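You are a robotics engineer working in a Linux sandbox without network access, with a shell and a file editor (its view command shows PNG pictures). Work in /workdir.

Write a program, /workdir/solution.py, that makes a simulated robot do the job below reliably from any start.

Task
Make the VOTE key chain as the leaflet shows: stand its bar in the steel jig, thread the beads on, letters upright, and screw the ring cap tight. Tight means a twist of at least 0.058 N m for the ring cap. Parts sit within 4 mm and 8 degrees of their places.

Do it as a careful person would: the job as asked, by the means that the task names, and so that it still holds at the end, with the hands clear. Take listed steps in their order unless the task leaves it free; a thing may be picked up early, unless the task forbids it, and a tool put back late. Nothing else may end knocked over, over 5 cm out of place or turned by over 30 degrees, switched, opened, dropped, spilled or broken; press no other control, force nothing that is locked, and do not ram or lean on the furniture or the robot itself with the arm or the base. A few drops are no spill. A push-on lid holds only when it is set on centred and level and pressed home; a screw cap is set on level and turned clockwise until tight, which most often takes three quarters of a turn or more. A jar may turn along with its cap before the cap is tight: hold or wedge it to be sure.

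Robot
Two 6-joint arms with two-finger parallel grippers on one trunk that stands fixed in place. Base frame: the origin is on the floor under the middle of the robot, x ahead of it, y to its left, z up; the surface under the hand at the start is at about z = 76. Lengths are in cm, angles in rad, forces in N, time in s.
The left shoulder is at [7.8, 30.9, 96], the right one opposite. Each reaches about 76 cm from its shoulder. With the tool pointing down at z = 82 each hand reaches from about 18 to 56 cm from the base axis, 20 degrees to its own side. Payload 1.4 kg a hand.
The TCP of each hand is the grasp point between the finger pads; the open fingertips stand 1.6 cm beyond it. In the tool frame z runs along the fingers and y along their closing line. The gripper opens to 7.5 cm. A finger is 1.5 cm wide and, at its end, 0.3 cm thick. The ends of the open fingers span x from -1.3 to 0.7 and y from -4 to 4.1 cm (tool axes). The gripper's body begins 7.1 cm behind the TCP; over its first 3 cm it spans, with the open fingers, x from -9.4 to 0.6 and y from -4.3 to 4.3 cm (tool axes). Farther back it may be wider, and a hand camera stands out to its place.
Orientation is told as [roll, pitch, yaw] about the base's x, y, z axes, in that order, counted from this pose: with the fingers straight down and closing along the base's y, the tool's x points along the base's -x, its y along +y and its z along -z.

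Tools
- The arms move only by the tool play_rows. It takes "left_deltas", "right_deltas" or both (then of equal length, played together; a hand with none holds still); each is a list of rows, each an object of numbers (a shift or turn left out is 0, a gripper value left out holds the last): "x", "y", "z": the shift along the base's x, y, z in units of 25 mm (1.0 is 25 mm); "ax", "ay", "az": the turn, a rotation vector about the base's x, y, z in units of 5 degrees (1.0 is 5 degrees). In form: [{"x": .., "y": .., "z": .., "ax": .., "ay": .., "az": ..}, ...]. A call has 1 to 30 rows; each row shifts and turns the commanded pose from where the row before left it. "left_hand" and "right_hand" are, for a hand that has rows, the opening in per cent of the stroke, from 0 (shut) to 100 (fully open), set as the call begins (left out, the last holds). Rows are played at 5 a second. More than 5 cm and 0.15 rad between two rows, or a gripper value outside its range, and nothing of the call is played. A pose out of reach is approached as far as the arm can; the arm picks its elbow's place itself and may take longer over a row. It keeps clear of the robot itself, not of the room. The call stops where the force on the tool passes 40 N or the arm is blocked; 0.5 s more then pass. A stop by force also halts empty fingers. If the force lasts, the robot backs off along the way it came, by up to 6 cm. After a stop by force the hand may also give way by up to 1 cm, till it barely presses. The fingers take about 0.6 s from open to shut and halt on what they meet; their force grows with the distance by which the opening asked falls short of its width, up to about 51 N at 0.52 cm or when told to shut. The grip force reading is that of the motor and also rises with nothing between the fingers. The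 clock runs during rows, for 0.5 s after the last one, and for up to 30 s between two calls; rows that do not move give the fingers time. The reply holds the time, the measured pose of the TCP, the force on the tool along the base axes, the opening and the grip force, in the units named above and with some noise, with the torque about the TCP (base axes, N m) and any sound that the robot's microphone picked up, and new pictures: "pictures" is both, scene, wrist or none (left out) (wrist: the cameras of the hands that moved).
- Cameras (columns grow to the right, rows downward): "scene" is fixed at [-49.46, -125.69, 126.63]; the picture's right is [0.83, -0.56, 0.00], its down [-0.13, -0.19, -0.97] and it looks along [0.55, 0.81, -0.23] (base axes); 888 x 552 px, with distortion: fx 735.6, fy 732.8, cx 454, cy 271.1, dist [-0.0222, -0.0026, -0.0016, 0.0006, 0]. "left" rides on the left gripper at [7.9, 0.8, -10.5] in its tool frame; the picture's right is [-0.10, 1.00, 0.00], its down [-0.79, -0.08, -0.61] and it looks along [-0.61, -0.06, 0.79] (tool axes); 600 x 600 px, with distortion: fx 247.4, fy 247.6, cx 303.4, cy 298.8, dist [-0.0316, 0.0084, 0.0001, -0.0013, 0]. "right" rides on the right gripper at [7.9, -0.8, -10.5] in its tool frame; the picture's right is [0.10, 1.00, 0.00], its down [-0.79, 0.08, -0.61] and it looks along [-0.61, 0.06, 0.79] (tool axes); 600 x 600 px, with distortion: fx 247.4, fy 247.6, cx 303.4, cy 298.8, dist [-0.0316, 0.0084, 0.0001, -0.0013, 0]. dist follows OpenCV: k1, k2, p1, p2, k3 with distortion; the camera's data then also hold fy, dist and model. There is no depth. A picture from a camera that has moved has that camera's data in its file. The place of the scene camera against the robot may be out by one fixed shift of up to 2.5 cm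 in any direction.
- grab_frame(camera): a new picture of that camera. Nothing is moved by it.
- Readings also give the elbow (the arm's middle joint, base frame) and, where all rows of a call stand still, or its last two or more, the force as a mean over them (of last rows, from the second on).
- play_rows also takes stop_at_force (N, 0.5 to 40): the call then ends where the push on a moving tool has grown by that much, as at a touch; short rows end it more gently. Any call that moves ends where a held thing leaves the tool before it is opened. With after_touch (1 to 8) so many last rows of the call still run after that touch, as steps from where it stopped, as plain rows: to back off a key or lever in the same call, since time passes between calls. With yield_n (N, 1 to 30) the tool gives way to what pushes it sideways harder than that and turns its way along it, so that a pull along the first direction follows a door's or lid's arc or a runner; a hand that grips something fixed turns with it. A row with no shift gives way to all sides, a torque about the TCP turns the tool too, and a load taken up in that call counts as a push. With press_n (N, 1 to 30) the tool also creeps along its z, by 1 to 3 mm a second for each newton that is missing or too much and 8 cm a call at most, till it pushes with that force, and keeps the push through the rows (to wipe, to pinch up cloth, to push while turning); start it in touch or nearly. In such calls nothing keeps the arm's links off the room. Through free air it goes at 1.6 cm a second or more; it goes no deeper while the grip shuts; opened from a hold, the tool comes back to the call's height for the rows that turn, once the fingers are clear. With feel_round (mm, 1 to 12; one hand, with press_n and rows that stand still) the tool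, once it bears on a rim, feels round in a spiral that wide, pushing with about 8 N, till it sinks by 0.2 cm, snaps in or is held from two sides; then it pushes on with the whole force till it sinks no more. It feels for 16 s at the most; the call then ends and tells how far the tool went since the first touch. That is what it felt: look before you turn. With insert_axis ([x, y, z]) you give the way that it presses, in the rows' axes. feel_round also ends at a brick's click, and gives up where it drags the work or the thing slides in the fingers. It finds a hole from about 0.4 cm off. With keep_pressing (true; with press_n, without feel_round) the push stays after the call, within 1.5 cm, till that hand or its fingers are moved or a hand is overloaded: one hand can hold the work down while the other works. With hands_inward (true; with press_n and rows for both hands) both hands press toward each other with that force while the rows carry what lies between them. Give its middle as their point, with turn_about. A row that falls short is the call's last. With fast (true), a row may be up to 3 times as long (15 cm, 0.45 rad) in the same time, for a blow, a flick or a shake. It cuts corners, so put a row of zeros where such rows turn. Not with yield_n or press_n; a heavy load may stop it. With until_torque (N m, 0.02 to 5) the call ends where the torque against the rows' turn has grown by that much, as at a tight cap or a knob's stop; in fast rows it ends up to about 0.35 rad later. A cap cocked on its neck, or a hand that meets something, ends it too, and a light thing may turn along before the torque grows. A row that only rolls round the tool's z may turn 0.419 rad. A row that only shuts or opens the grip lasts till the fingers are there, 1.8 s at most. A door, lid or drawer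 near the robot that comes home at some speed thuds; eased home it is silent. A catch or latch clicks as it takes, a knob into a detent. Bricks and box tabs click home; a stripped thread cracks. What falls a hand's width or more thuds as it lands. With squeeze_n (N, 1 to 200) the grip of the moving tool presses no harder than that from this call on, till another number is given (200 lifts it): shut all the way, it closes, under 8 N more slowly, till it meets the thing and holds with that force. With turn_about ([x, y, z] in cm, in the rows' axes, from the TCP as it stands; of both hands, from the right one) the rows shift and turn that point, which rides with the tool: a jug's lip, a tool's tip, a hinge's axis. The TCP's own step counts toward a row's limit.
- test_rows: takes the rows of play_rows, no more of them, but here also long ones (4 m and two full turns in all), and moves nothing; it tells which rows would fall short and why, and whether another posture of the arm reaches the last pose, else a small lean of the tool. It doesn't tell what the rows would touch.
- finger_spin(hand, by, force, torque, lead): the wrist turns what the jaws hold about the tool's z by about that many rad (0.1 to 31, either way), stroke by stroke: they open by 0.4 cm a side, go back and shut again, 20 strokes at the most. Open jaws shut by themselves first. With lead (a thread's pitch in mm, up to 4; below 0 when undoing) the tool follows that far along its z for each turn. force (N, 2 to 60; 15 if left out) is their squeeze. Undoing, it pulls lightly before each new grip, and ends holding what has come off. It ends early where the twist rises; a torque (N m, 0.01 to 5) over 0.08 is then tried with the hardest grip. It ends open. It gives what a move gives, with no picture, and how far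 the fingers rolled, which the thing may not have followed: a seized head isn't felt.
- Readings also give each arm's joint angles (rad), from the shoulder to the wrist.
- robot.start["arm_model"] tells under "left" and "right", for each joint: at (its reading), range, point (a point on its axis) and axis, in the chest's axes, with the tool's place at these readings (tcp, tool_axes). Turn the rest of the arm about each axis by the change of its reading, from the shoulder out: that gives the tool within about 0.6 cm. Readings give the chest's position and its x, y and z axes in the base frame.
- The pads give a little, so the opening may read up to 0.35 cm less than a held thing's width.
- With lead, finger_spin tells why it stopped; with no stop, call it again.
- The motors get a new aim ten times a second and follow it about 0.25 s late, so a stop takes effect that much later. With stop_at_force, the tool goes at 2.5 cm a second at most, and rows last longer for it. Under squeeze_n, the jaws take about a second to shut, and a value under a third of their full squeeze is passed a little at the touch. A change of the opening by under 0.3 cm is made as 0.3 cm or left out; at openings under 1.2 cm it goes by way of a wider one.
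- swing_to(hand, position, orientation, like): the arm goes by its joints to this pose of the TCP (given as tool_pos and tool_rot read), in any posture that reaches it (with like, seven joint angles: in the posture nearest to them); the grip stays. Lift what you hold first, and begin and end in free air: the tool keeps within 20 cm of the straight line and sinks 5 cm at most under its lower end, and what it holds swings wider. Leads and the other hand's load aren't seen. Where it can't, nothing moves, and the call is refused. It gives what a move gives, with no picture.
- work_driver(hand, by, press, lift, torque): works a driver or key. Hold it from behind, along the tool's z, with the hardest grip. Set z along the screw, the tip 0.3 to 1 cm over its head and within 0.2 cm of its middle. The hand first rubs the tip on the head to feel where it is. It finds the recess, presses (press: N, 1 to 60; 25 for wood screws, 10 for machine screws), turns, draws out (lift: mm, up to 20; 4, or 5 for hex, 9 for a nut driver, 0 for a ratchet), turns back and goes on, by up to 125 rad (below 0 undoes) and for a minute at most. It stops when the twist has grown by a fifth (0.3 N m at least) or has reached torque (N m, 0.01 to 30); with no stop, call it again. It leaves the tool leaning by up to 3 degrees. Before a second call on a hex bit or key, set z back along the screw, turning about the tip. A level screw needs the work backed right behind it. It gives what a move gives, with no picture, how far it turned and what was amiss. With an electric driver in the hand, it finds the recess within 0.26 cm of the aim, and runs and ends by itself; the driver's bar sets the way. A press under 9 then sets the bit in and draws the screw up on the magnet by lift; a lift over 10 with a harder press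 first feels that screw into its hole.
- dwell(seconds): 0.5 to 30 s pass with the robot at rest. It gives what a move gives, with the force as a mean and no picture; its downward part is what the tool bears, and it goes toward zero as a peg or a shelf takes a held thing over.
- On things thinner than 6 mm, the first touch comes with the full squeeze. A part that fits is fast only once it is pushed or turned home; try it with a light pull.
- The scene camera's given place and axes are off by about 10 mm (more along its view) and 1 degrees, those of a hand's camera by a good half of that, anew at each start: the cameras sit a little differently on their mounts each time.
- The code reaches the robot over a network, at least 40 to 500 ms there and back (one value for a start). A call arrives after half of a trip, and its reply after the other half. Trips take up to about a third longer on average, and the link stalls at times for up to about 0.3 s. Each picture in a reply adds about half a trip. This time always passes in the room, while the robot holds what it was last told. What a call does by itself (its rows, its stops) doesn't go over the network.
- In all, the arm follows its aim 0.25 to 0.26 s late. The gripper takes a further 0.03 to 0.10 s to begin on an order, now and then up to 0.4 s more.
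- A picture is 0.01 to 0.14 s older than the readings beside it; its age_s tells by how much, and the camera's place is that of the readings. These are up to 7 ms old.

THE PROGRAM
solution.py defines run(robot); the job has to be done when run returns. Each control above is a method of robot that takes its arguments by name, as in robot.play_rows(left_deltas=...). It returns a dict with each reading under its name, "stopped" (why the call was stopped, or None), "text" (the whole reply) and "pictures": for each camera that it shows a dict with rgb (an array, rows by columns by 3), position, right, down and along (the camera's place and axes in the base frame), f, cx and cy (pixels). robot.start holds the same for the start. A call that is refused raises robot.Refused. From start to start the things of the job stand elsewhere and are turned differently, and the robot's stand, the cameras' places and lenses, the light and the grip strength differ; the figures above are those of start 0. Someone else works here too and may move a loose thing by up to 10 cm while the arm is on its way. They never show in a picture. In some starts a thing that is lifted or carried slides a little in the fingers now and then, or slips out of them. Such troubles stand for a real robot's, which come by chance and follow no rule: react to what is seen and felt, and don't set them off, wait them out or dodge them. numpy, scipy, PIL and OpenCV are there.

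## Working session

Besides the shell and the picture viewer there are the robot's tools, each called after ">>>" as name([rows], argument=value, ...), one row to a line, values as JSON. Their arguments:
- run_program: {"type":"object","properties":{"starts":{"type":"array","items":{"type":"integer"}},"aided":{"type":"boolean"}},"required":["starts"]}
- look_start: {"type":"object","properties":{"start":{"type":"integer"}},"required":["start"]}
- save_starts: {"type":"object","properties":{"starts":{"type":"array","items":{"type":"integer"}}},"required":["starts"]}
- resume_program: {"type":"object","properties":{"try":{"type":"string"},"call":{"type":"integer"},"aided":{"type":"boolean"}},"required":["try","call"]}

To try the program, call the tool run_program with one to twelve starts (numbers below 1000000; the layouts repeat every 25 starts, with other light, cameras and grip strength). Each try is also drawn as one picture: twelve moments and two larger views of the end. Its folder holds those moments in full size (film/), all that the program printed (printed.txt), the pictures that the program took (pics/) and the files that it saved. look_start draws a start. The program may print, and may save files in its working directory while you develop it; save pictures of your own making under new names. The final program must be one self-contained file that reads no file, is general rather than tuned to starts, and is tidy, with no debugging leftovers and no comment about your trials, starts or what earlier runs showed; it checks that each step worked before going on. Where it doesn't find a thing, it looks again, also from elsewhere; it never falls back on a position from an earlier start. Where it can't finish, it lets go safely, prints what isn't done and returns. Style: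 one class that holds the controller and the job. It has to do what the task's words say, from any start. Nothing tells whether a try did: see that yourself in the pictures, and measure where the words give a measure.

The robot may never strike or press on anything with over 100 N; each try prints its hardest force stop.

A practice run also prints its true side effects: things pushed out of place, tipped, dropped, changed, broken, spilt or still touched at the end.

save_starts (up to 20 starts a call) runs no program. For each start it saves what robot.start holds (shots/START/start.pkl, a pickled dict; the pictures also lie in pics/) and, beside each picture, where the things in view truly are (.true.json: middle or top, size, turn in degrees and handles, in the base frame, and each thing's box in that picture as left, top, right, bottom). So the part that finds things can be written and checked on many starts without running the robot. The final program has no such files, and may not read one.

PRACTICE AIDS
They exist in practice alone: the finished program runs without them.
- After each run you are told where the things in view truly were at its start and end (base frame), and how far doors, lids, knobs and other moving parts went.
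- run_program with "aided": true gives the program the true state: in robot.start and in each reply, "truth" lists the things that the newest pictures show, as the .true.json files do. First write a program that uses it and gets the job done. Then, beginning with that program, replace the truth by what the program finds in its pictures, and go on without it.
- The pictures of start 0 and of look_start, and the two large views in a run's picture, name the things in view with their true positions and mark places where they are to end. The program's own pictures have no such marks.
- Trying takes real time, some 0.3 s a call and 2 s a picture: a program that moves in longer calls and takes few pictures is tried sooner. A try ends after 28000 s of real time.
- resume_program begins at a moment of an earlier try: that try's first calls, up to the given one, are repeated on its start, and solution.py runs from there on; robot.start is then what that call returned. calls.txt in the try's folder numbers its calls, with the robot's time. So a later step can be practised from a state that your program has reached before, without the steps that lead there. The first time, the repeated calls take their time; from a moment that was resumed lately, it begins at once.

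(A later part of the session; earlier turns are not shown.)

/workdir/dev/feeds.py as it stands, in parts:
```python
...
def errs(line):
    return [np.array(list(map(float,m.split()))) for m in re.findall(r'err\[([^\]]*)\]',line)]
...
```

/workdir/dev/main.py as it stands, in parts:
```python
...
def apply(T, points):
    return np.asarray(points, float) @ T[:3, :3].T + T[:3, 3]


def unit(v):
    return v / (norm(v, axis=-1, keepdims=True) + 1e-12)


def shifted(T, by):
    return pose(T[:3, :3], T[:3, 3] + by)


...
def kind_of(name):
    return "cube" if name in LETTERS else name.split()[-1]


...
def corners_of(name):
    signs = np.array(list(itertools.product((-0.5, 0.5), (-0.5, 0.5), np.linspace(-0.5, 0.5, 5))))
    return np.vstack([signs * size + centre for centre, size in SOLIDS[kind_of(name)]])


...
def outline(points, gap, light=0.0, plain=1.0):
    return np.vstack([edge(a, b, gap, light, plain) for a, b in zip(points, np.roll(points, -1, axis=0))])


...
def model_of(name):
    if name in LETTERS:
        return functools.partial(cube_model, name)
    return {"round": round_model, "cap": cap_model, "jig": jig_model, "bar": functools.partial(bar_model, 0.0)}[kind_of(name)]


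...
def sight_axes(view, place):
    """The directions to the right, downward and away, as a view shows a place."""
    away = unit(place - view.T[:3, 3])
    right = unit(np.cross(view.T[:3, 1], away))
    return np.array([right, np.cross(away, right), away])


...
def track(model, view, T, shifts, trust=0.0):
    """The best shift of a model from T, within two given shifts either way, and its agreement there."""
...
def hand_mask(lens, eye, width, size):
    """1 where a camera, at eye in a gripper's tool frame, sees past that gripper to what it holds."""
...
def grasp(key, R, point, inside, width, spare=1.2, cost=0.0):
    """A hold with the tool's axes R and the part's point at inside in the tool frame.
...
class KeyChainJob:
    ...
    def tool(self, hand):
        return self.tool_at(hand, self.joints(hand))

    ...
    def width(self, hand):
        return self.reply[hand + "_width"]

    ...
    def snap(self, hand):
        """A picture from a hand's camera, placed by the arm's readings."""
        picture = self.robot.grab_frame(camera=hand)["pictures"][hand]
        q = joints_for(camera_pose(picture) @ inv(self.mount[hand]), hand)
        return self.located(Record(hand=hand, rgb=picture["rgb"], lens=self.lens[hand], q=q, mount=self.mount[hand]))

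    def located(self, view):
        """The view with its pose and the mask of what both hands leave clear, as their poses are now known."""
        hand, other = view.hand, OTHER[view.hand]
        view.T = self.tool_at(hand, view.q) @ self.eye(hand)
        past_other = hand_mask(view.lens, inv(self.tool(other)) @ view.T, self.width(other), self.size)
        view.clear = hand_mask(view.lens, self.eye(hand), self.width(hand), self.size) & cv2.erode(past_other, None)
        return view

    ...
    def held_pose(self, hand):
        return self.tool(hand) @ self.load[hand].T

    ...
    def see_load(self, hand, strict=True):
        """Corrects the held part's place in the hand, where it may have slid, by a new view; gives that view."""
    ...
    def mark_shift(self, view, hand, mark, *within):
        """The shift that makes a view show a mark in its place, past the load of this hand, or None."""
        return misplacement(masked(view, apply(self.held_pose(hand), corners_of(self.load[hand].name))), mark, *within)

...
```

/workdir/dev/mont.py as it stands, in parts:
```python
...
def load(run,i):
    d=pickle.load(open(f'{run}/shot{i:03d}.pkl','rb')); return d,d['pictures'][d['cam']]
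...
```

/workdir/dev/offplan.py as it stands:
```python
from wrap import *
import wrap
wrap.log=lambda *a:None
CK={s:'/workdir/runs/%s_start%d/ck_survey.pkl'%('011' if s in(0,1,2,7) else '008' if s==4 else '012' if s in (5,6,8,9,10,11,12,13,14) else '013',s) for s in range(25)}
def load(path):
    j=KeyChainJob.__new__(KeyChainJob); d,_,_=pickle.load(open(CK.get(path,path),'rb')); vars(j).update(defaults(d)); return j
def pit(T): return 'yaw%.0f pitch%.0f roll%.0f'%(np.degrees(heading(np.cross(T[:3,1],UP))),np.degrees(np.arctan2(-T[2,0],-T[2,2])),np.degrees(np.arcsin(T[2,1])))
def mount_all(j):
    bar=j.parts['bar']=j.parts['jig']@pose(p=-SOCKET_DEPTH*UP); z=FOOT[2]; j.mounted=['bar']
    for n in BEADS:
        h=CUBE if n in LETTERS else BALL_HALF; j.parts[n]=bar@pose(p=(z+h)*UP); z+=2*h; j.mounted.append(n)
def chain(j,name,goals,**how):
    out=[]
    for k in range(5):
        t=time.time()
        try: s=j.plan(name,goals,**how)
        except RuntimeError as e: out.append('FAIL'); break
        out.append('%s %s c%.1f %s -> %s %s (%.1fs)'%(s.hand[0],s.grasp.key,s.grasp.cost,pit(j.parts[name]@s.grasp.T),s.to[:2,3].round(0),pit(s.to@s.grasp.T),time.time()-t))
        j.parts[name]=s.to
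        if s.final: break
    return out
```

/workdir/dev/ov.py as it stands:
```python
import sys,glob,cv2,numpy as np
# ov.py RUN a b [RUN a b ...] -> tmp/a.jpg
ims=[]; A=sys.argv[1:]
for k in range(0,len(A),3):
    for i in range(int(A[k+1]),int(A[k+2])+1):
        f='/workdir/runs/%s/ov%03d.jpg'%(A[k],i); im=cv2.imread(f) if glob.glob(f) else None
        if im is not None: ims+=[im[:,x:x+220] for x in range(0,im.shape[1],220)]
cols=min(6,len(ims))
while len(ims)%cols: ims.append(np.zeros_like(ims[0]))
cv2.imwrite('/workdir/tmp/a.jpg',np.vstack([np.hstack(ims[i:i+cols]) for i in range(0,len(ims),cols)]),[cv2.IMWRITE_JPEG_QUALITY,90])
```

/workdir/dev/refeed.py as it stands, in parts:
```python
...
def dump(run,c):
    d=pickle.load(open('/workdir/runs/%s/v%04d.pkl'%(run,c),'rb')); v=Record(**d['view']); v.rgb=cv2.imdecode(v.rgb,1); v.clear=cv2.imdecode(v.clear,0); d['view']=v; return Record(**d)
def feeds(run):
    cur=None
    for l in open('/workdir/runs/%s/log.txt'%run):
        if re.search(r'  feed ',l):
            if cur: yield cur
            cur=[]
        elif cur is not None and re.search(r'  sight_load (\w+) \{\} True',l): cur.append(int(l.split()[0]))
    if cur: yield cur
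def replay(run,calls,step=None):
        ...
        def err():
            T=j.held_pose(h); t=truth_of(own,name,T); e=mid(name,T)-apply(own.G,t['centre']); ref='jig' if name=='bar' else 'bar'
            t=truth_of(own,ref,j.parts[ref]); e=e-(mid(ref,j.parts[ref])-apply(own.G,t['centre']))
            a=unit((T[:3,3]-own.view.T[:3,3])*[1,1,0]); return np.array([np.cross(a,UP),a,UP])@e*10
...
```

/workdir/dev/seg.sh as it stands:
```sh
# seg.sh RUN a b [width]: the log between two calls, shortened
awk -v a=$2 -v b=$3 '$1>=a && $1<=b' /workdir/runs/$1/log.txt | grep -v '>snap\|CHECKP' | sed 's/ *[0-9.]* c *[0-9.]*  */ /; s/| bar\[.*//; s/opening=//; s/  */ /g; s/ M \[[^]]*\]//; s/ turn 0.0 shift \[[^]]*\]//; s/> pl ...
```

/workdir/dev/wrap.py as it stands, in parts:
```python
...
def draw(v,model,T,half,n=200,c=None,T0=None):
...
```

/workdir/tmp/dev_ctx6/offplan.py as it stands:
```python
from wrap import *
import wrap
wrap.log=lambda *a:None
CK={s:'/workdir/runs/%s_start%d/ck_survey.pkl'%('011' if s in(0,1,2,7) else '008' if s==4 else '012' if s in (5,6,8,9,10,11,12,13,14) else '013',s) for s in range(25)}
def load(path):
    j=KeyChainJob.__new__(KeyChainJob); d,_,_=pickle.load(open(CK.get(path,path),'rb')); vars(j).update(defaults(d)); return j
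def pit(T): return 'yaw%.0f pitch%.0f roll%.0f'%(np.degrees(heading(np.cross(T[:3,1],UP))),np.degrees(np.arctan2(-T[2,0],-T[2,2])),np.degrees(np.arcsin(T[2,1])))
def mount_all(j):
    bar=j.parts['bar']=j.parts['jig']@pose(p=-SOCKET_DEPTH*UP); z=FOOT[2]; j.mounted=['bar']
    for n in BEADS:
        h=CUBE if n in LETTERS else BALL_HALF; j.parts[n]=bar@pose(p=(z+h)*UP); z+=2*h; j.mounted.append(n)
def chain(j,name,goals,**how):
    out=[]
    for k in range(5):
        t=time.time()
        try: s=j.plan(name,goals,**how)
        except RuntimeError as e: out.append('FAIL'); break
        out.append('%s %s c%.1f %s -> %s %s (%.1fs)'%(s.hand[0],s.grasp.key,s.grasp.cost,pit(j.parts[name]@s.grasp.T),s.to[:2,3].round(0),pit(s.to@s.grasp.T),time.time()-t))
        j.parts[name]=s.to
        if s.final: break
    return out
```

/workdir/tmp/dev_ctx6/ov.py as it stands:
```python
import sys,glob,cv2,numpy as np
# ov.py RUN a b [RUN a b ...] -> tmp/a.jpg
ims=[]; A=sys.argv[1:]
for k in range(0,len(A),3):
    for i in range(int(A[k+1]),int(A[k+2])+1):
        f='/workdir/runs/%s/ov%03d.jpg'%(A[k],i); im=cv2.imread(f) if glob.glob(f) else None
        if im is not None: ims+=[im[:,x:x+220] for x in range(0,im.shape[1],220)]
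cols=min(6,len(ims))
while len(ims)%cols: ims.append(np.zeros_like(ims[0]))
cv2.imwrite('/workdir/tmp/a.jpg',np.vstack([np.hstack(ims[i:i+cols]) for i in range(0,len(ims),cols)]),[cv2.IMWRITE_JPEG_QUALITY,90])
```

View /workdir/runs/033_start17/film.png

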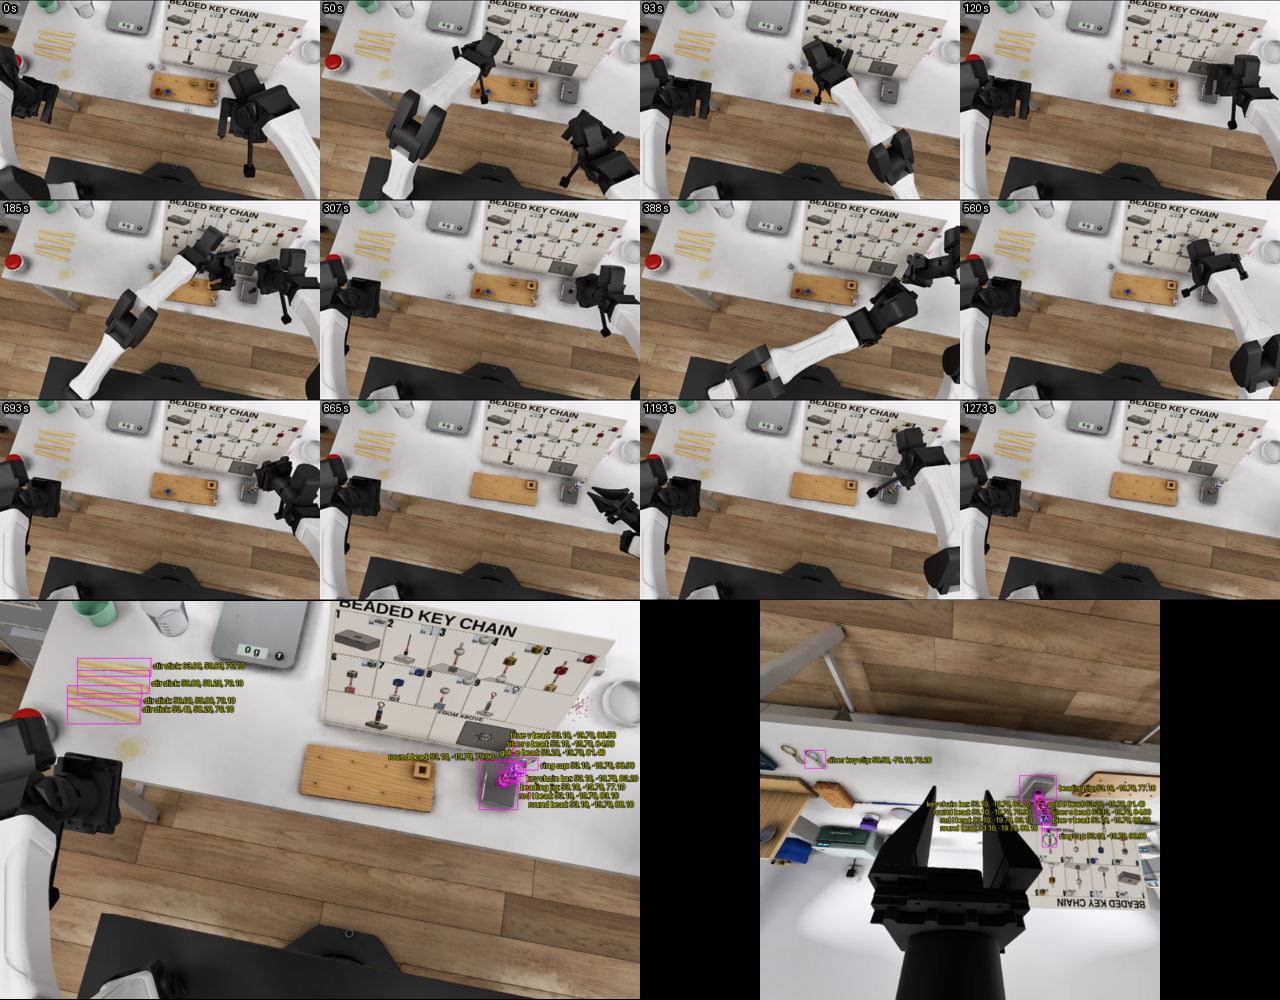

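```bash
cd /workdir; bash dev/seg.sh 033_start15 140 170 170 | tail -40; echo; bash dev/seg.sh 033_start24 80 90 170 | tail -20; grep -a "ERR mm" runs/033_start24/log.txt runs/033_start15/log.txt | cut -c1-250
```

```text
 146 see_load right
 147 fit ov52 cube_model('E',) r s=0.42 rda [-0.16 -0.35 0. ]
 147 = see_load {hand=right}
 147 truth E[ 50. -28. 91.4] y-80.0 t1 err[ 6.8 0.5 -2.8] dyaw1 tilt0 
 148 fit ov53 stack_model([], 7.8000 l s=0.69 rda [ 0. 0.75 -0.07]
 148 fit ov54 stack_model([], 7.8000 r s=0.56 rda [-1.5 0.37 -0.06]
 148 fit ov55 cube_model('E',) l s=0.60 rda [ 1.98 -1.29 -0.28]
 148 truth E[ 50. -28. 91.4] y-80.0 t1 err[ 8.3 2.4 -3.9] dyaw1 tilt0 
 149 r 5 p [ 49.43 -28.5 92.61] tr [ 1 1 -2] F [0.7 0.7 1.4] w 1.64 30.2 
 149 sight_load right {} True
 149 see_load right
 150 fit ov56 cube_model('E',) r s=0.44 rda [ 0.1 0.32 -0. ]
 150 = see_load {hand=right}
 150 truth E[ 49.9 -28.3 91.6] y-80.0 t1 err[ 8.3 2.2 -3.5] dyaw1 tilt0 
 151 fit ov57 stack_model([], 7.8000 l s=0.66 rda [-0.18 0.38 -0.03]
 151 fit ov58 stack_model([], 7.8000 r s=0.56 rda [-0. 0.5 -0.06]
 151 fit ov59 cube_model('E',) l s=0.53 rda [ 1.59 -0.63 -0.2 ]
 151 truth E[ 49.9 -28.3 91.6] y-80.0 t1 err[ 9.8 2.5 -4.5] dyaw1 tilt0 
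 152 r 5 p [ 49.24 -28.35 92.61] tr [ 1 0 -2] F [1.4 0.2 0.9] w 1.64 30.0 
 153 r 10 p [ 49.28 -28.46 90.97] tr [ 1 1 -3] F [-0.5 0.8 2.2] w 1.64 29.8 
 154 r 20 {'stop_at_force': 20.0} p [ 49.26 -28.45 83.37] tr [ 0 1 -4] F [0.1 0.2 1.5] w 1.64 29.9 
 154 leave right True
 154 let_go right [[ 50.04 -28.42 81.45] z[0. 0. 1.]]
 155 r 1 {'right_hand': 34.67} p [ 49.25 -28.42 83.28] tr [ 1 0 -3] F [-2.5 -1.1 0.8] w 2.65 0.1 
 155 withdraw right
 156 r 9 p [ 46.77 -28.53 86.2 ] tr [-3 -1 -3] F [ 3.2 1. -0.8] w 2.65 0.1 
 158 check_seated E ({hand=right},{hand=left})
 159 r 11 p [ 54.44 -25.72 89.09] tr [ 4 2 -2] F [-4.3 -0.6 1. ] w 2.65 0.1 
 160 park right
 161 r 13 p [ 31.19 -41.92 97. ] tr [-3 -1 -1] F [ 2.4 -1.3 0.5] w 2.65 0.0 
 162 l 10 p [ 47.88 -25.35 87.89] tr [ 3 -1 2] F [-4.6 4.1 1.1] w 7.49 0.0 
 163 park left
 164 l 30 p [29.93 41.64 96.86] tr [-3 1 1] F [2.4 0.6 1.4] w 7.49 0.0 
 165 l 1 p [29.85 41.65 96.87] tr [-2 1 1] F [2.6 0.5 0.4] w 7.49 0.0 
 166 r 14 p [ 51.77 -33.1 88.46] tr [ 0 -1 -1] F [-7. -1.1 -0.4] w 2.65 0.1 
 167 = check_seated False
 167 !! RuntimeError('the E is not to be seen in its place') @ thread>leave
 167 recover
 167 survey
 167 scan

 84 thread first round
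 84 fetch first round list144 92.30
 84 plan first round list144 92.30 set
 84 = plan {key=(right,(waist,30)) grasp={key=(waist,30) 3.00 cost=0.00} to=[[ 49.35 -19.71 80.15] z[-0. -0. 1.]] final=True}
 84 pick first round right {key=(waist,30) 3.00 cost=0.00}
 84 take_hold first round right {key=(waist,30) 3.00 cost=0.00} 4.50 35.00
 84 park left
 85 l 22 p [31.97 41.79 97.68] tr [-2 3 0] F [2.4 1.5 1. ] w 7.49 0.0 
 86 r 21 {'right_hand': 40.0} p [47.78 -9.98 83.26] tr [ 0 -1 -2] F [-0.3 -0.9 1.4] w 2.97 0.1 
 86 close_in first round right [[47.23 -9.17 78.51] z[ 0.43 -0.56 -0.71]]
 86 confirm first round right 0.70
 87 fit ov9 round_model r s=0.13 rda [ 6.28 -3.06 -0. ]
 87 = confirm False
 87 truth first round[50.6 -8.8 77.5] y60.0 t0 err[-23.7 -17.8 0.6] dyaw36 tilt0 
 87 = close_in False
 88 r 1 p [47.88 -9.89 83.21] tr [ 0 -1 -1] F [-3.6 -3.5 -0.3] w 2.97 0.0 
 88 !! RuntimeError('the first round could not be taken where it was') @ thread>fetch>pick>take_hold
 88 recover
 88 survey
 88 scan
runs/033_start24/log.txt:  64  123.1 c 78.1  ERR mm jig [0 0 0] bar [ 0 -1  0] first round [0 0 1] last round [0 0 0] cap [0 0 1] O [0 1 0] V [0 0 1] E [0 0 1] T [0 0 0]
runs/033_start24/log.txt: 159  353.7 c188.5  ERR mm bar [0 0 0] jig [0 0 0] first round [ 0  0 -1] cap [1 0 0] O [-1  1  0] V [ 0  0 -1] E [ 1  0 -1] T [0 0 0] last round [ 1  0 -1]
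runs/033_start15/log.txt:  64  121.7 c 91.6  ERR mm jig [0 0 0] bar [0 0 0] first round [0 0 1] last round [0 0 0] cap [-1 -1  0] V [0 0 0] O [0 0 0] E [0 0 0] T [0 0 0]
runs/033_start15/log.txt: 250  523.5 c201.9  ERR mm bar [ 0 -1  0] first round [ 0 -1  0] jig [ 0 -1  0] last round [0 0 0] cap [0 0 0] V [0 0 0] O [0 1 0] T [0 1 1] E [0 0 0]
```

```bash
cd /workdir; bash dev/seg.sh 033_start15 118 147 200 | cut -c1-200 | tail -50; python3 dev/ov.py 033_start15 52 64; grep -a "TRUTH" runs/033_start15/log.txt | head -3 | cut -c1-400
```

```text
 131 r 14 p [ 50.37 -28.23 93.44] tr [-1 0 0] F [ 3.7 -1.1 -0.1] w 1.64 30.2 
 131 post_observer right [ 50.04 -28.42 90.6 ] ([[ 49.44 -28.66 91.43] z[ 0.6 0.1 -0.79]],[[ 49.44 -28.66 93.43] z[ 0.6 0.1 -0.79]],[[ 49.44 -28.66 82.68] z[ 0.6 0.1 -0.79]])
 132 l 29 p [ 48.99 -16.97 94.11] tr [ 1 -1 -2] F [-6.2 5.3 0.1] w 7.49 0.1 
 133 r 5 p [ 50.19 -28.18 92.5 ] tr [ 0 1 -2] F [0.1 0.7 1.3] w 1.64 29.6 
 133 sight_load right {} True
 133 see_load right
 134 fit ov36 cube_model('E',) r s=0.41 rda [-0.27 0.16 -0. ]
 134 = see_load {hand=right}
 134 truth E[ 50.7 -28.1 91.5] y-80.0 t1 err[-0.1 1. 0. ] dyaw1 tilt0 
 135 fit ov37 stack_model([], 7.8000 l s=0.68 rda [ 0.18 0.44 -0.04]
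 135 fit ov38 stack_model([], 7.8000 r s=0.53 rda [ 1.38 -2.1 0.27]
 135 fit ov39 cube_model('E',) l s=0.62 rda [ 1.73 -2.64 -0.22]
 135 truth E[ 50.7 -28.1 91.5] y-80.0 t1 err[2.8 0.4 1.5] dyaw1 tilt0 
 136 r 4 p [ 49.87 -27.95 92.01] tr [ 1 0 -1] F [0.4 0.2 2.1] w 1.64 29.8 
 136 sight_load right {} True
 136 see_load right
 137 fit ov40 cube_model('E',) r s=0.41 rda [-0.26 0.16 -0. ]
 137 = see_load {hand=right}
 137 truth E[ 50.4 -27.9 91. ] y-80.0 t1 err[2.7 0.5 1.8] dyaw1 tilt0 
 138 fit ov41 stack_model([], 7.8000 l s=0.67 rda [ 0.36 0.36 -0.04]
 138 fit ov42 stack_model([], 7.8000 r s=0.63 rda [ 0.24 2.22 -0.28]
 138 fit ov43 cube_model('E',) l s=0.87 rda [ 1.98 -2.66 -0.26]
 138 truth E[ 50.4 -27.9 91. ] y-80.0 t1 err[ 4. 0.4 -0.9] dyaw1 tilt0 
 139 r 11 p [ 50.62 -27.98 91.31] tr [ -8 0 -10] F [-1.9 -0.1 5.8] w 1.64 30.1 
 140 r 12 p [ 49.76 -27.92 92.57] tr [ 1 -1 -3] F [-0.8 -0.9 1.1] w 1.64 30.3 
 140 sight_load right {} True
 140 see_load right
 141 fit ov44 cube_model('E',) r s=0.40 rda [ 0.11 -0.32 0. ]
 141 = see_load {hand=right}
 141 truth E[ 50.3 -27.9 91.6] y-80.0 t1 err[ 3.7 0.7 -1.7] dyaw1 tilt0 
 142 fit ov45 stack_model([], 7.8000 l s=0.67 rda [ 0. 0.44 -0.04]
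 142 fit ov46 stack_model([], 7.8000 r s=0.54 rda [ 0.12 -1.25 0.16]
 142 fit ov47 cube_model('E',) l s=0.65 rda [ 0.81 -2.76 -0.11]
 142 truth E[ 50.2 -27.9 91.6] y-80.0 t1 err[ 6.1 1. -0.8] dyaw1 tilt0 
 143 r 4 p [ 49.67 -27.98 92.33] tr [ 1 -1 -3] F [ 0.1 -1. 0.6] w 1.64 30.4 
 143 sight_load right {} True
 143 see_load right
 144 fit ov48 cube_model('E',) r s=0.42 rda [ 0.1 0.32 -0. ]
 144 = see_load {hand=right}
 144 truth E[ 50.2 -27.9 91.3] y-80.0 t1 err[5.2 0.6 0.1] dyaw1 tilt0 
 145 fit ov49 stack_model([], 7.8000 l s=0.69 rda [ 0. 0.44 -0.04]
 145 fit ov50 stack_model([], 7.8000 r s=0.64 rda [-0.88 1.74 -0.22]
 145 fit ov51 cube_model('E',) l s=0.57 rda [ 1.83 -1.5 -0.26]
 145 truth E[ 50.2 -27.9 91.3] y-80.0 t1 err[ 6.2 1.6 -2.2] dyaw1 tilt0 
 146 r 5 p [ 49.53 -28.17 92.4 ] tr [ 1 -1 -2] F [ 1.2 -1. 1.6] w 1.64 30.0 
 146 sight_load right {} True
 146 see_load right
 147 fit ov52 cube_model('E',) r s=0.42 rda [-0.16 -0.35 0. ]
 147 = see_load {hand=right}
 147 truth E[ 50. -28. 91.4] y-80.0 t1 err[ 6.8 0.5 -2.8] dyaw1 tilt0 
  86  185.3 c 96.4     TRUTH jig[ 50.7 -27.9  77.1] y-81.0 t0 err[ 0.1 -0.1  0. ] dyaw-0 tilt0 | bar[ 50.7 -27.9  83.2] y-81.0 t0 err[ 0.1 -0.1 -0. ] dyaw-0 tilt0
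 119  266.0 c129.7     TRUTH jig[ 50.7 -27.9  77.1] y-81.0 t0 err[ 0.1 -0.1  0. ] dyaw-0 tilt0 | bar[ 50.7 -27.9  83.2] y-81.0 t0 err[ 0.1 -0.1 -0. ] dyaw-0 tilt0 | first round[ 50.7 -27.9  79.9] y-118.0 t0 err[ 0.1 -0.1 -0. ] dyaw-24 tilt0
 297  639.2 c216.6     TRUTH jig[ 50.7 -27.9  77.1] y-81.0 t0 err[-0.1 -0.6  0. ] dyaw-0 tilt0 | bar[ 50.7 -27.9  83.2] y-81.0 t0 err[-0.1 -0.6  0. ] dyaw-0 tilt0 | first round[ 50.8 -27.9  79.9] y-118.0 t0 err[-1.1 -0.6  0. ] dyaw-24 tilt0 | E[ 50.7 -28.   81.4] y100.0 t0 err[-0.1  0.4  0.5] dyaw-4 tilt0
```

View /workdir/tmp/a.jpg

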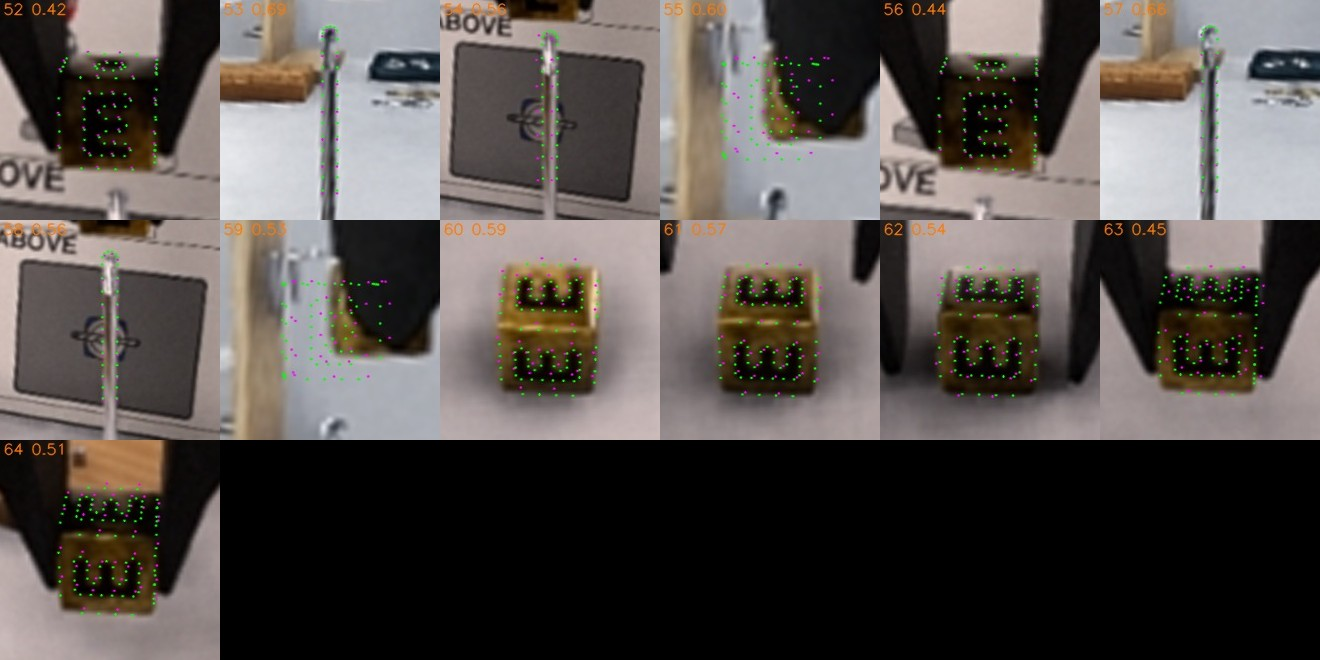

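```bash
cd /workdir; cat dev/refeed.py; cat dev/vw.py; ls runs | tr '\n' ' '; du -sh runs; df -h /workdir | tail -1
```

```text
# refeed.py RUN..: replays the sightings of each feed with the present sight_load; errors in mm (across, along own ray, up)
from replay import *
import re
M.track=W._track
def dump(run,c):
    d=pickle.load(open('/workdir/runs/%s/v%04d.pkl'%(run,c),'rb')); v=Record(**d['view']); v.rgb=cv2.imdecode(v.rgb,1); v.clear=cv2.imdecode(v.clear,0); d['view']=v; return Record(**d)
def feeds(run):
    cur=None
    for l in open('/workdir/runs/%s/log.txt'%run):
        if re.search(r'  feed ',l):
            if cur: yield cur
            cur=[]
        elif cur is not None and re.search(r'  sight_load (\w+) \{\} True',l): cur.append(int(l.split()[0]))
    if cur: yield cur
def replay(run,calls,step=None):
    j=load(last_ck(run,calls[0])); out=[]
    for k,c in enumerate(calls):
        try: own,side=dump(run,c+1),dump(run,c+2)
        except FileNotFoundError: break
        h=own.view.hand; o=OTHER[h]
        if side.view.hand!=o: break
        if k==0:
            j.parts,j.load,j.mounted=own.parts,own.load,own.mounted; j.bias={x:np.zeros(3) for x in HANDS}
            name=j.load[h].name; mark=Record(model=jig_model,T=j.parts['jig'],point=np.zeros(3)) if name=='bar' else j.bar_tip()
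        qs={h:own.view.q,o:side.view.q}; j.joints=lambda x:qs[x]; j.width=lambda x:own.widths[x]
        j.snap=lambda x:j.located(Record(**vars((own if x==h else side).view)))
        def err():
            T=j.held_pose(h); t=truth_of(own,name,T); e=mid(name,T)-apply(own.G,t['centre']); ref='jig' if name=='bar' else 'bar'
            t=truth_of(own,ref,j.parts[ref]); e=e-(mid(ref,j.parts[ref])-apply(own.G,t['centre']))
            a=unit((T[:3,3]-own.view.T[:3,3])*[1,1,0]); return np.array([np.cross(a,UP),a,UP])@e*10
        try:
            if k==0: out.append(err())
            (step or KeyChainJob.sight_load)(j,h,mark,True); out.append(err())
        except RuntimeError: out.append(np.full(3,np.nan))
        except TypeError:
            if not own.truth or truth_of(own,name,j.held_pose(h)) is None: continue
            raise
        if k>=3: break
    return name,out
def main(step=None):
    E=[]
    for run in sys.argv[1:]:
        if run[0]=='-': continue
        for calls in feeds(run):
            try: name,out=replay(run,calls,step)
            except (TypeError,UnboundLocalError): continue
            if name=='bar' and '-b' not in sys.argv: continue
            print(run[:3]+run[9:],name,' '.join('(%.0f,%.0f,%.0f)'%tuple(e) for e in out),flush=True); E+=out[1:]
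    E=np.array(E); print('n',len(E),'fail',np.isnan(E[:,0]).sum(),'rms',np.sqrt(np.nanmean(E**2,0)),'p90',np.nanpercentile(np.abs(E),90,axis=0))
if __name__=='__main__': main()
# vw.py RUN call.. [-z half]: dumped views (rotated upright, cropped round the fingers) -> tmp/a.jpg
import sys,pickle,cv2,numpy as np
sys.path.insert(0,'/workdir/dev'); from main import *
run=sys.argv[1]; full='-f' in sys.argv; ims=[]
for c in [a for a in sys.argv[2:] if a[0]!='-']:
    d=pickle.load(open('/workdir/runs/%s/v%04d.pkl'%(run,int(c)),'rb')); im=cv2.imdecode(d['view']['rgb'],1)
    if not full: im=cv2.resize(im[160:400,180:420],None,fx=1.75,fy=1.75,interpolation=cv2.INTER_CUBIC)
    im=np.ascontiguousarray(im[::-1,::-1,::-1]); cv2.putText(im,c+d['view']['hand'][0],(5,18),0,0.6,(0,200,255),2); ims.append(im)
n=2 if full else 3
while len(ims)%n and len(ims)>n: ims.append(ims[0]*0)
cv2.imwrite('/workdir/tmp/a.jpg',np.vstack([np.hstack(ims[i:i+n]) for i in range(0,len(ims),n)]))
003_start0 004_start3 005_start22 005_start4 006_start4 007_start10 007_start13 007_start14 007_start17 007_start2 007_start6 007_start7 007_start8 008_start0 008_start1 008_start4 009_start2 010_start0 010_start1 010_start7 011_start0 011_start1 011_start2 011_start7 012_start10 012_start11 012_start12 012_start13 012_start14 012_start3 012_start5 012_start6 012_start8 012_start9 013_start15 013_start16 013_start17 013_start18 013_start19 013_start20 013_start21 013_start22 013_start23 013_start24 013_start3 014_start7 015_start7 016_start7 017_start7 018_start7 019_start1 019_start13 019_start2 019_start5 020_start1 020_start19 020_start20 020_start5 021_start20 022_start20 023_start20 024_start5 025_start5 026_start5 027_start5 028_start1 028_start19 028_start2 028_start20 029_start21 029_start3 029_start6 029_start8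 030_start0 030_start10 030_start12 030_start13 030_start16 030_start18 031_start13 032_start11 032_start14 032_start4 032_start5 032_start7 032_start9 033_start13 033_start15 033_start17 033_start22 033_start23 033_start24 6.5G	runs
/dev/vda        252G  8.0G   74G  10% /
```

```bash
cd /workdir; cat dev/replay.py; R=$(ls runs | grep -E '^0(28|29|30|32|33)_'); time ./py dev/refeed.py $R > tmp/refeed0.txt 2>&1; tail -1 tmp/refeed0.txt; grep -E ',-?([3-9]|[1-9][0-9]),' tmp/refeed0.txt | cut -c1-150
```

```text
# rebuilds a run's first survey from its pictures (cached in tmp/map_RUN.pkl) and loads its dumped views
from offplan import *
import json,wrap as W
def pic(run,name):
    f='/workdir/runs/%s/pics/%s'%(run,name); d=json.load(open(f+'.json')); d['rgb']=cv2.imread(f+'.png')[:,:,::-1].copy(); return d
def rebuild(run):
    c='/workdir/tmp/map_%s.pkl'%run
    if os.path.exists(c):
        j=KeyChainJob.__new__(KeyChainJob); vars(j).update(pickle.load(open(c,'rb'))); return j
    ck=glob.glob('/workdir/runs/%s/ck_survey0_*.pkl'%run)[0]; j=load(ck); n=int(ck.split('_')[-1][:-4]); old=j.board; G=j.G
    views=[]
    for f in sorted(glob.glob('/workdir/runs/%s/pics/*.json'%run)):
        name=os.path.basename(f)[:-5]; k,h=name.split('_')[:2]
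        if 0<int(k)<=n+1 and h in HANDS:
            p=pic(run,name); q=joints_for(camera_pose(p)@inv(j.mount[h]),h)
            views.append(Record(hand=h,rgb=p['rgb'],lens=j.lens[h],q=q,mount=j.mount[h],T=j.tool_at(h,q)@j.eye(h),clear=hand_mask(j.lens[h],j.eye(h),7.5,j.size)))
    j.high,j.views,j.pairs=views[:14],[],[]
    j.take_in(views,(4,3,2,1.5,1,0.7,0.5,0.5))
    D=old@inv(j.board); j.level=D@j.level; j.shift_views(D); j.board=old
    pickle.dump(vars(j),open(c,'wb')); return j
def dumps(run):
    for f in sorted(glob.glob('/workdir/runs/%s/v0*.pkl'%run)):
        d=pickle.load(open(f,'rb')); v=Record(**d['view']); v.rgb=cv2.imdecode(v.rgb,1); v.clear=cv2.imdecode(v.clear,0); d['view']=v; d['call']=int(f[-8:-4]); yield Record(**d)
def truth_of(d,name,T):
    ts=[t for t in d.truth if t['name']==NAMES[name.split()[-1]]]
    return min(ts,key=lambda t:norm(mid(name,T)-apply(d.G,t['centre'])),default=None)
def views_between(run,j,a,b,widths=(7.5,)):
    views=[]; calls=[int(l.split()[0]) for l in open('/workdir/runs/%s/calls.txt'%run) if 'grab_frame' in l]
    fs=[f for f in sorted(glob.glob('/workdir/runs/%s/pics/*.json'%run),key=lambda f:int(os.path.basename(f).split('_')[0])) if not os.path.basename(f).startswith('000')]
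    for k,f in zip(calls[-len(fs):],fs):
        name=os.path.basename(f)[:-5]; h=name.split('_')[1]
        if a<k<=b and h in HANDS:
            p=pic(run,name); q=joints_for(camera_pose(p)@inv(j.mount[h]),h); j.bias[h]=np.zeros(3)
            m=np.minimum.reduce([hand_mask(j.lens[h],j.eye(h),w,j.size) for w in widths])
            views.append(Record(hand=h,rgb=p['rgb'],lens=j.lens[h],q=q,mount=j.mount[h],T=j.tool_at(h,q)@j.eye(h),clear=m))
    return views
def last_ck(run,call):
    return max((f for f in glob.glob('/workdir/runs/%s/ck_*.pkl'%run) if int(f.split('_')[-1][:-4])<=call),key=lambda f:int(f.split('_')[-1][:-4]))
def sheet(views,model,T,half,c=None,out='/workdir/tmp/a.jpg',n=220):
    ims=[draw(v,model,T,half,n,c) for v in views]
    while len(ims)%6 and len(ims)>6: ims.append(ims[0]*0)
    cv2.imwrite(out,np.vstack([np.hstack(ims[i:i+6]) for i in range(0,len(ims),6)])[:,:,::-1])
n 417 fail 0 rms [0.7  1.16 1.17] p90 [1.03 1.81 1.74]
02819 O (1,0,-0) (-0,0,-0) (-0,1,-1) (0,3,-1) (-0,1,-1)
02820 cap (1,-3,1) (0,-2,1) (-1,0,0) (-1,0,0)
02921 V (-3,2,3) (-0,3,1) (-0,4,0) (-0,4,-0) (0,5,1)
0293 last round (-2,3,3) (-0,2,0) (-0,1,1)
0293 cap (2,2,0) (2,5,0) (2,3,0) (1,1,0) (-0,-1,1)
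0298 first round (-0,-3,-2) (-0,1,-1) (-1,1,0)
0298 O (2,-1,-1) (1,-3,-1) (-0,-3,-0) (-0,-3,-1) (0,0,0)
03010 first round (1,-3,0) (1,-0,2) (0,1,0)
03012 E (-0,1,-2) (-0,3,0) (1,3,0)
03016 cap (0,3,1) (-1,1,-0) (-1,1,1) (-1,0,1)
03018 E (1,-3,-0) (0,-0,-0) (0,0,-1)
03018 cap (2,2,-0) (2,1,1) (0,3,1) (0,0,1) (0,1,1)
03214 cap (-2,3,2) (1,2,1) (1,2,0) (1,0,-1)
0325 cap (-1,-2,1) (-0,-3,0)
0329 O (1,3,-1) (0,1,-2) (0,0,-3)
0329 V (0,3,0) (0,1,0) (0,0,1)
03315 E (-1,-0,0) (0,3,2) (0,4,-1) (-0,5,-1) (-0,6,-2)
03315 E (-2,2,2) (-1,3,0) (-1,3,0)
03315 cap (-1,2,2) (-0,3,1) (0,3,1) (-0,3,2) (-1,3,2)
03322 first round (0,-5,3) (1,-1,1) (0,0,-1) (0,0,-0)
03322 O (1,-3,1) (1,-0,2)
real	2m14.394s
user	1m20.605s
sys	0m3.043s
```

```bash
cd /workdir; cat > dev/sideviews.py <<'EOF'
# sideviews.py RUN:NAME[:k].. draws the side view of the first sighting of a feed: magenta = before, green = fit; dim = masked
from refeed import *
ims=[]
_t=M.track
def spy(model,view,T,shifts,*a,**k):
    d,s=_t(model,view,T,shifts,*a,**k)
    if a and a[0]==0.04: spy.got.append((model,view,T,d,s))
    return d,s
M.track=spy
for arg in sys.argv[1:]:
    run,want,*kk=arg.split(':')
    n=0
    for calls in feeds(run):
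        try: own=dump(run,calls[0]+1)
        except Exception: continue
        if own.load[own.view.hand].name.split()[-1]!=want: continue
        n+=1
        if kk and n!=int(kk[0]): continue
        spy.got=[]; name,out=replay(run,calls[:1])
        for model,v,T,d,s in spy.got:
            v=Record(**vars(v)); v.rgb=np.uint8(255*(v.rgb/255.)**0.6); v.rgb[...,2]=np.where(v.clear>0,v.rgb[...,2],np.minimum(v.rgb[...,2].astype(int)+60,255))
            im=np.ascontiguousarray(draw(v,model,shifted(T,d),2.6,320,mid(name,T),T)); cv2.putText(im,'%s %.2f %s'%(arg[:3]+arg[9:],s,np.round(out[-1]).astype(int)),(3,14),0,0.5,(255,120,0),1,cv2.LINE_AA); ims.append(im)
        break
while len(ims)%4: ims.append(ims[0]*0)
cv2.imwrite('/workdir/tmp/a.jpg',np.vstack([np.hstack(ims[i:i+4]) for i in range(0,len(ims),4)])[:,:,::-1])
EOF
./py dev/sideviews.py 033_start15:E:1 033_start15:E:2 033_start15:cap 029_start21:V 029_start3:cap 029_start8:O 030_start12:E 030_start18:cap
```

```text
(no output)
```

View /workdir/tmp/a.jpg

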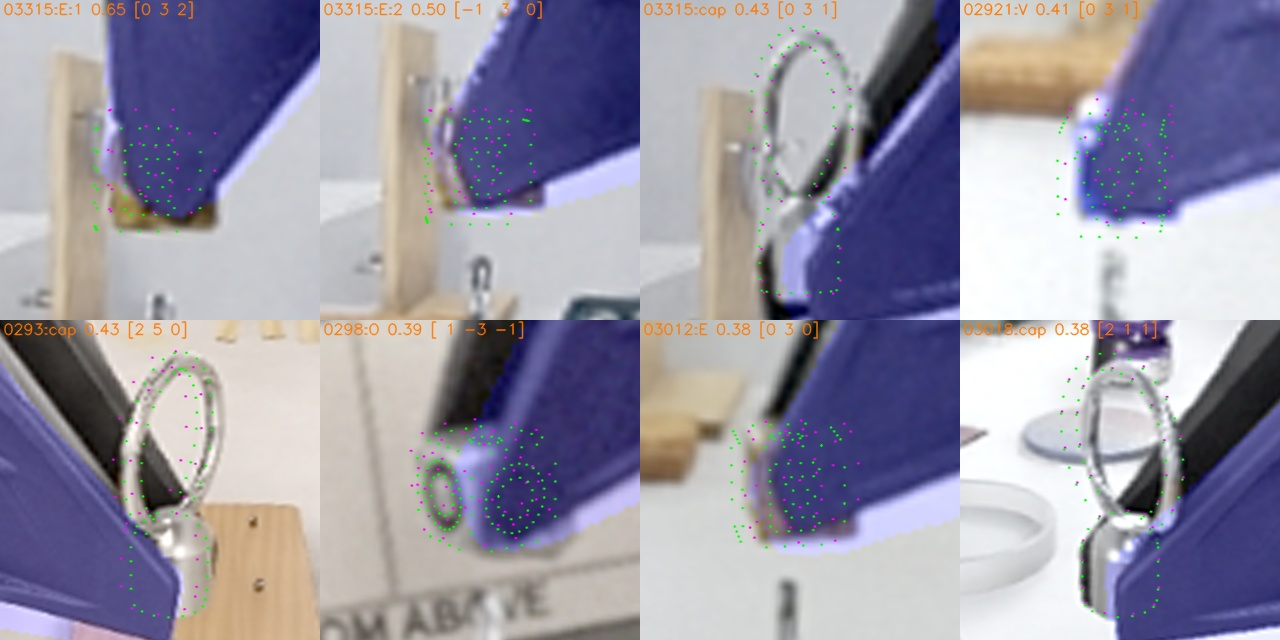

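```bash
cd /workdir; cat > dev/sidefit.py <<'EOF'
# collects every side sighting (state after the own camera's correction) with its true error -> tmp/sides.pkl
from refeed import *
out=[]
for run in sys.argv[1:]:
  for calls in feeds(run):
    def step(j,hand,mark,watched):
        own, load, other = j.see_load(hand), j.load[hand], OTHER[hand]
        j.bias[other]=np.zeros(3)
        across = j.mark_shift(side := j.snap(other), hand, mark, 0.9, 0.3)
        shift = j.mark_shift(own, hand, mark, 0.6, 0.6, 0.19 if across is None else 0.08)
        if shift is None: raise RuntimeError()
        j.bias[hand]=j.bias[hand]+shift
        if across is None: return
        j.bias[other]=across; held=j.held_pose(hand); j.located(side)
        away=sight_axes(own,apply(held,load.grasp.point))[2]
        side.own_clear=hand_mask(side.lens,j.eye(other),j.width(other),j.size)
        got.append(Record(run=run,name=load.name,side=side,held=held,tool=j.tool(hand),width=j.width(hand),away=away,point=load.grasp.point,k=len(got),gw=load.grasp.width))
    got=[]
    try: name,errs=replay(run,calls,step)
    except (TypeError,UnboundLocalError): continue
    if len(got)!=len(errs)-1: continue
    for g,e in zip(got,errs[1:]):
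        g.err=e; s=g.side
        s.rgb=cv2.imencode('.png',s.rgb)[1]; s.clear=cv2.imencode('.png',s.clear)[1]; s.own_clear=cv2.imencode('.png',s.own_clear)[1]
        out.append(g)
pickle.dump(out,open('/workdir/tmp/sides.pkl','wb')); print(len(out))
E=np.array([g.err for g in out if g.name!='bar']); print(np.sqrt((E**2).mean(0)),np.percentile(abs(E),[50,90,99],axis=0))
EOF
R=$(ls runs | grep -E '^0(28|29|30|32|33)_'); time ./py dev/sidefit.py $R; ls -la tmp/sides.pkl
```

```text
489
[0.72 1.55 1.25] [[0.39 1.08 0.67]
 [1.04 2.57 1.98]
 [2.45 4.07 3.91]]
-rw-r--r-- 1 agent agent 250971477 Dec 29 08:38 tmp/sides.pkl
real	2m6.406s
user	1m23.519s
sys	0m3.754s
```

```bash
cd /workdir; cat > dev/sidetest.py <<'EOF'
from refeed import *
D=[g for g in pickle.load(open('/workdir/tmp/sides.pkl','rb')) if g.name!='bar' or '-b' in sys.argv]
def finger_corners(width, side):
    return np.array([(x, side * (width / 2 + y), z) for z, back, front, thick in FINGER[:4] for x in (back, front) for y in (0, thick)])
def flatten(points, eye):
    right = unit(np.cross(UP, eye)); axes=np.array([right, np.cross(unit(-eye), right), unit(-eye)])
    local = (points - eye) @ axes.T
    return np.float32(local[:, :2] / local[:, 2:])
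def outside(rows, corners, eye):
    hull = cv2.convexHull(flatten(corners, eye))
    return rows[[cv2.pointPolygonTest(hull, tuple(map(float,p)), True) < -0.004 for p in flatten(rows[:, :3], eye)]]
def hand_model(name, T, width, w, eye):
    near, far = (finger_corners(width, s * np.sign(eye[1])) for s in (1, -1))
    part = model_of(name)(apply(inv(T), eye))
    part = np.c_[apply(T, part[:, :3]), part[:, 3:6] @ T[:3, :3].T, w[0]*part[:, 6:]]
    rows = []
    for corners in (near, far):
        hull = corners[cv2.convexHull(flatten(corners, eye), clockwise=False, returnPoints=False)[:, 0]]
        o = outline(hull, 0.2, w[1], w[2]); rows.append(o[o[:, 2] > FINGER[3, 0] + 0.05])
    return np.vstack([rows[0], outside(part, near, eye), outside(outside(rows[1], near, eye),apply(T,corners_of(name)[:20]),eye)])
def view(g,own=False):
    v=Record(**vars(g.side)); v.rgb=cv2.imdecode(v.rgb,1); v.clear=cv2.imdecode(v.own_clear if own else v.clear,0); return v
def old(g):
    side=view(g); right,down,_=sight_axes(side,apply(g.held,g.point))
    shift,score=track(model_of(g.name),side,g.held,np.array([0.7*g.away,0.4*down]),0.04)
    return (shift@right)/(g.away@right)*(abs(g.away@right)>0.3),score
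def joint(g,w=(1,1,0),trust=0.04,show=None):
    side=view(g,True); right,down,_=sight_axes(side,apply(g.held,g.point))
    m=functools.partial(hand_model,g.name,inv(g.tool)@g.held,g.width,w)
    shift,score=track(m,side,g.tool,np.array([0.7*g.away,0.4*down]),trust)
    if show is not None: show.append(np.ascontiguousarray(draw(side,m,shifted(g.tool,shift),2.6,320,mid(g.name,g.held),g.tool)))
    return (shift@right)/(g.away@right)*(abs(g.away@right)>0.3),score
def rate(f,tag,least=0.0):
    R=np.array([f(g) for g in D]); e0=np.array([g.err[1] for g in D]); h=np.array([norm(g.away[:2]) for g in D])
    e=e0+10*R[:,0]*h*(R[:,1]>least)
    print(tag,'rms %.2f'%np.sqrt((e**2).mean()),'mean %.2f'%e.mean(),np.percentile(abs(e),[50,90,97,100]),'n>2.5',(abs(e)>2.5).sum(),'scores',np.percentile(R[:,1],[3,10,50]),{k:round(np.sqrt(np.mean([x*x for x,g in zip(e,D) if kind_of(g.name)==k])),2) for k in ('cube','round','cap')},flush=True)
    return e,R
if __name__=='__main__':
    rate(lambda g:(0,1),'none'); rate(old,'old',0.31)
    for w in ((1,1,0),(1,-1,0),(0.001,1,0),(1,0.5,0.5)): rate(lambda g:joint(g,w),str(w))
EOF
time ./py dev/sidetest.py
```

```text
none rms 1.55 mean -0.21 [1.08 2.57 3.28 4.69] n>2.5 47 scores [1. 1. 1.] {'cube': np.float64(1.47), 'round': np.float64(1.45), 'cap': np.float64(1.98)}
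old rms 1.12 mean 0.35 [0.54 1.79 2.91 6.14] n>2.5 23 scores [0.27 0.34 0.48] {'cube': np.float64(1.14), 'round': np.float64(0.82), 'cap': np.float64(1.52)}
(1, 1, 0) rms 1.41 mean 0.48 [0.76 2.36 3.44 5.4 ] n>2.5 37 scores [0.21 0.26 0.34] {'cube': np.float64(1.4), 'round': np.float64(1.22), 'cap': np.float64(1.79)}
(1, -1, 0) rms 2.53 mean -0.64 [1.12 4.48 5.71 6.85] n>2.5 141 scores [0.14 0.18 0.27] {'cube': np.float64(1.88), 'round': np.float64(3.72), 'cap': np.float64(1.67)}
(0.001, 1, 0) rms 2.13 mean 0.33 [1.28 3.16 5.35 9.09] n>2.5 75 scores [0.15 0.2  0.32] {'cube': np.float64(2.52), 'round': np.float64(1.29), 'cap': np.float64(1.73)}
(1, 0.5, 0.5) rms 1.28 mean 0.38 [0.66 2.11 3.29 4.83] n>2.5 27 scores [0.27 0.31 0.41] {'cube': np.float64(1.26), 'round': np.float64(1.06), 'cap': np.float64(1.7)}
real	1m41.806s
user	1m33.974s
sys	0m0.407s
```

```bash
cd /workdir; cat > tmp/s1.py <<'EOF'
from sidetest import *
rng=np.random.default_rng(int(sys.argv[1])); ims=[]
for i in rng.choice(len(D),12,replace=False):
    g=D[i]; d,s=joint(g,(1,1,0),show=ims); h=norm(g.away[:2])
    cv2.putText(ims[-1],'%s %.2f %.1f>%.1f'%(g.run[:3]+g.run[9:],s,g.err[1],g.err[1]+10*d*h),(3,14),0,0.5,(255,120,0),1,cv2.LINE_AA)
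cv2.imwrite('/workdir/tmp/a.jpg',np.vstack([np.hstack(ims[i:i+4]) for i in range(0,len(ims),4)])[:,:,::-1])
EOF
./py tmp/s1.py 1
```

```text
Traceback (most recent call last):
  File "/workdir/tmp/s1.py", line 3, in <module>
    for i in rng.choice(len(D),12,replace=False):
                            ^
NameError: name 'D' is not defined
```

View /workdir/tmp/a.jpg

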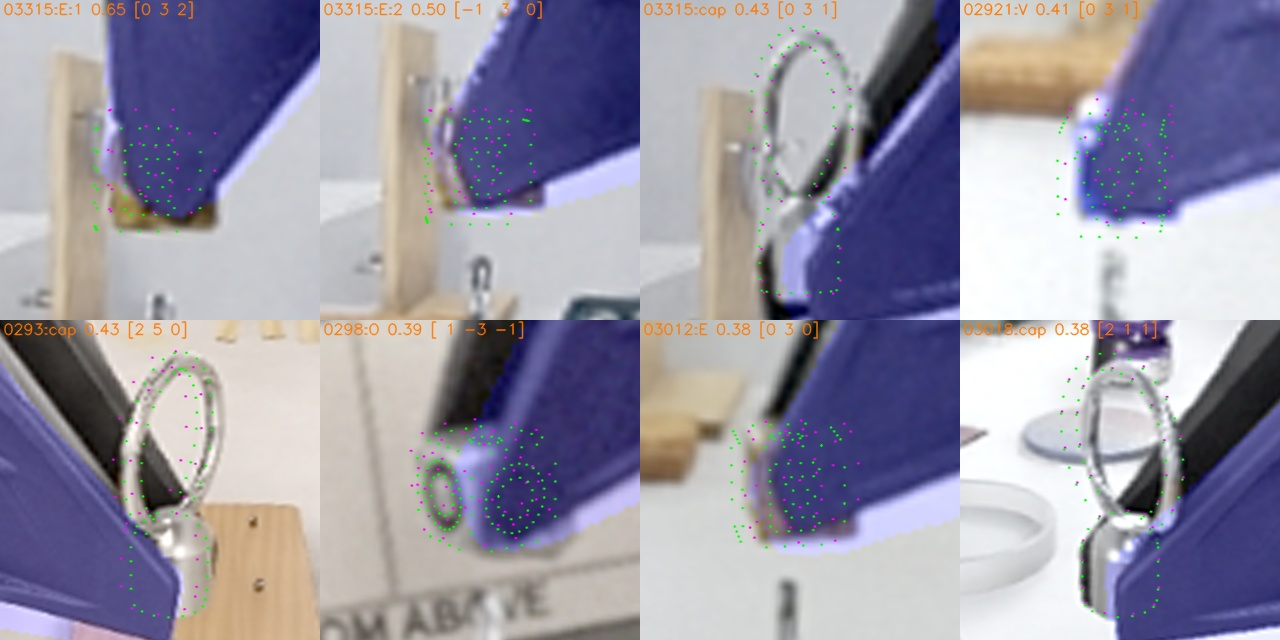

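```bash
cd /workdir; ls tmp/sidetest.py; mv tmp/s1.py dev/s1.py; ./py dev/s1.py 1
```

```text
tmp/sidetest.py
```

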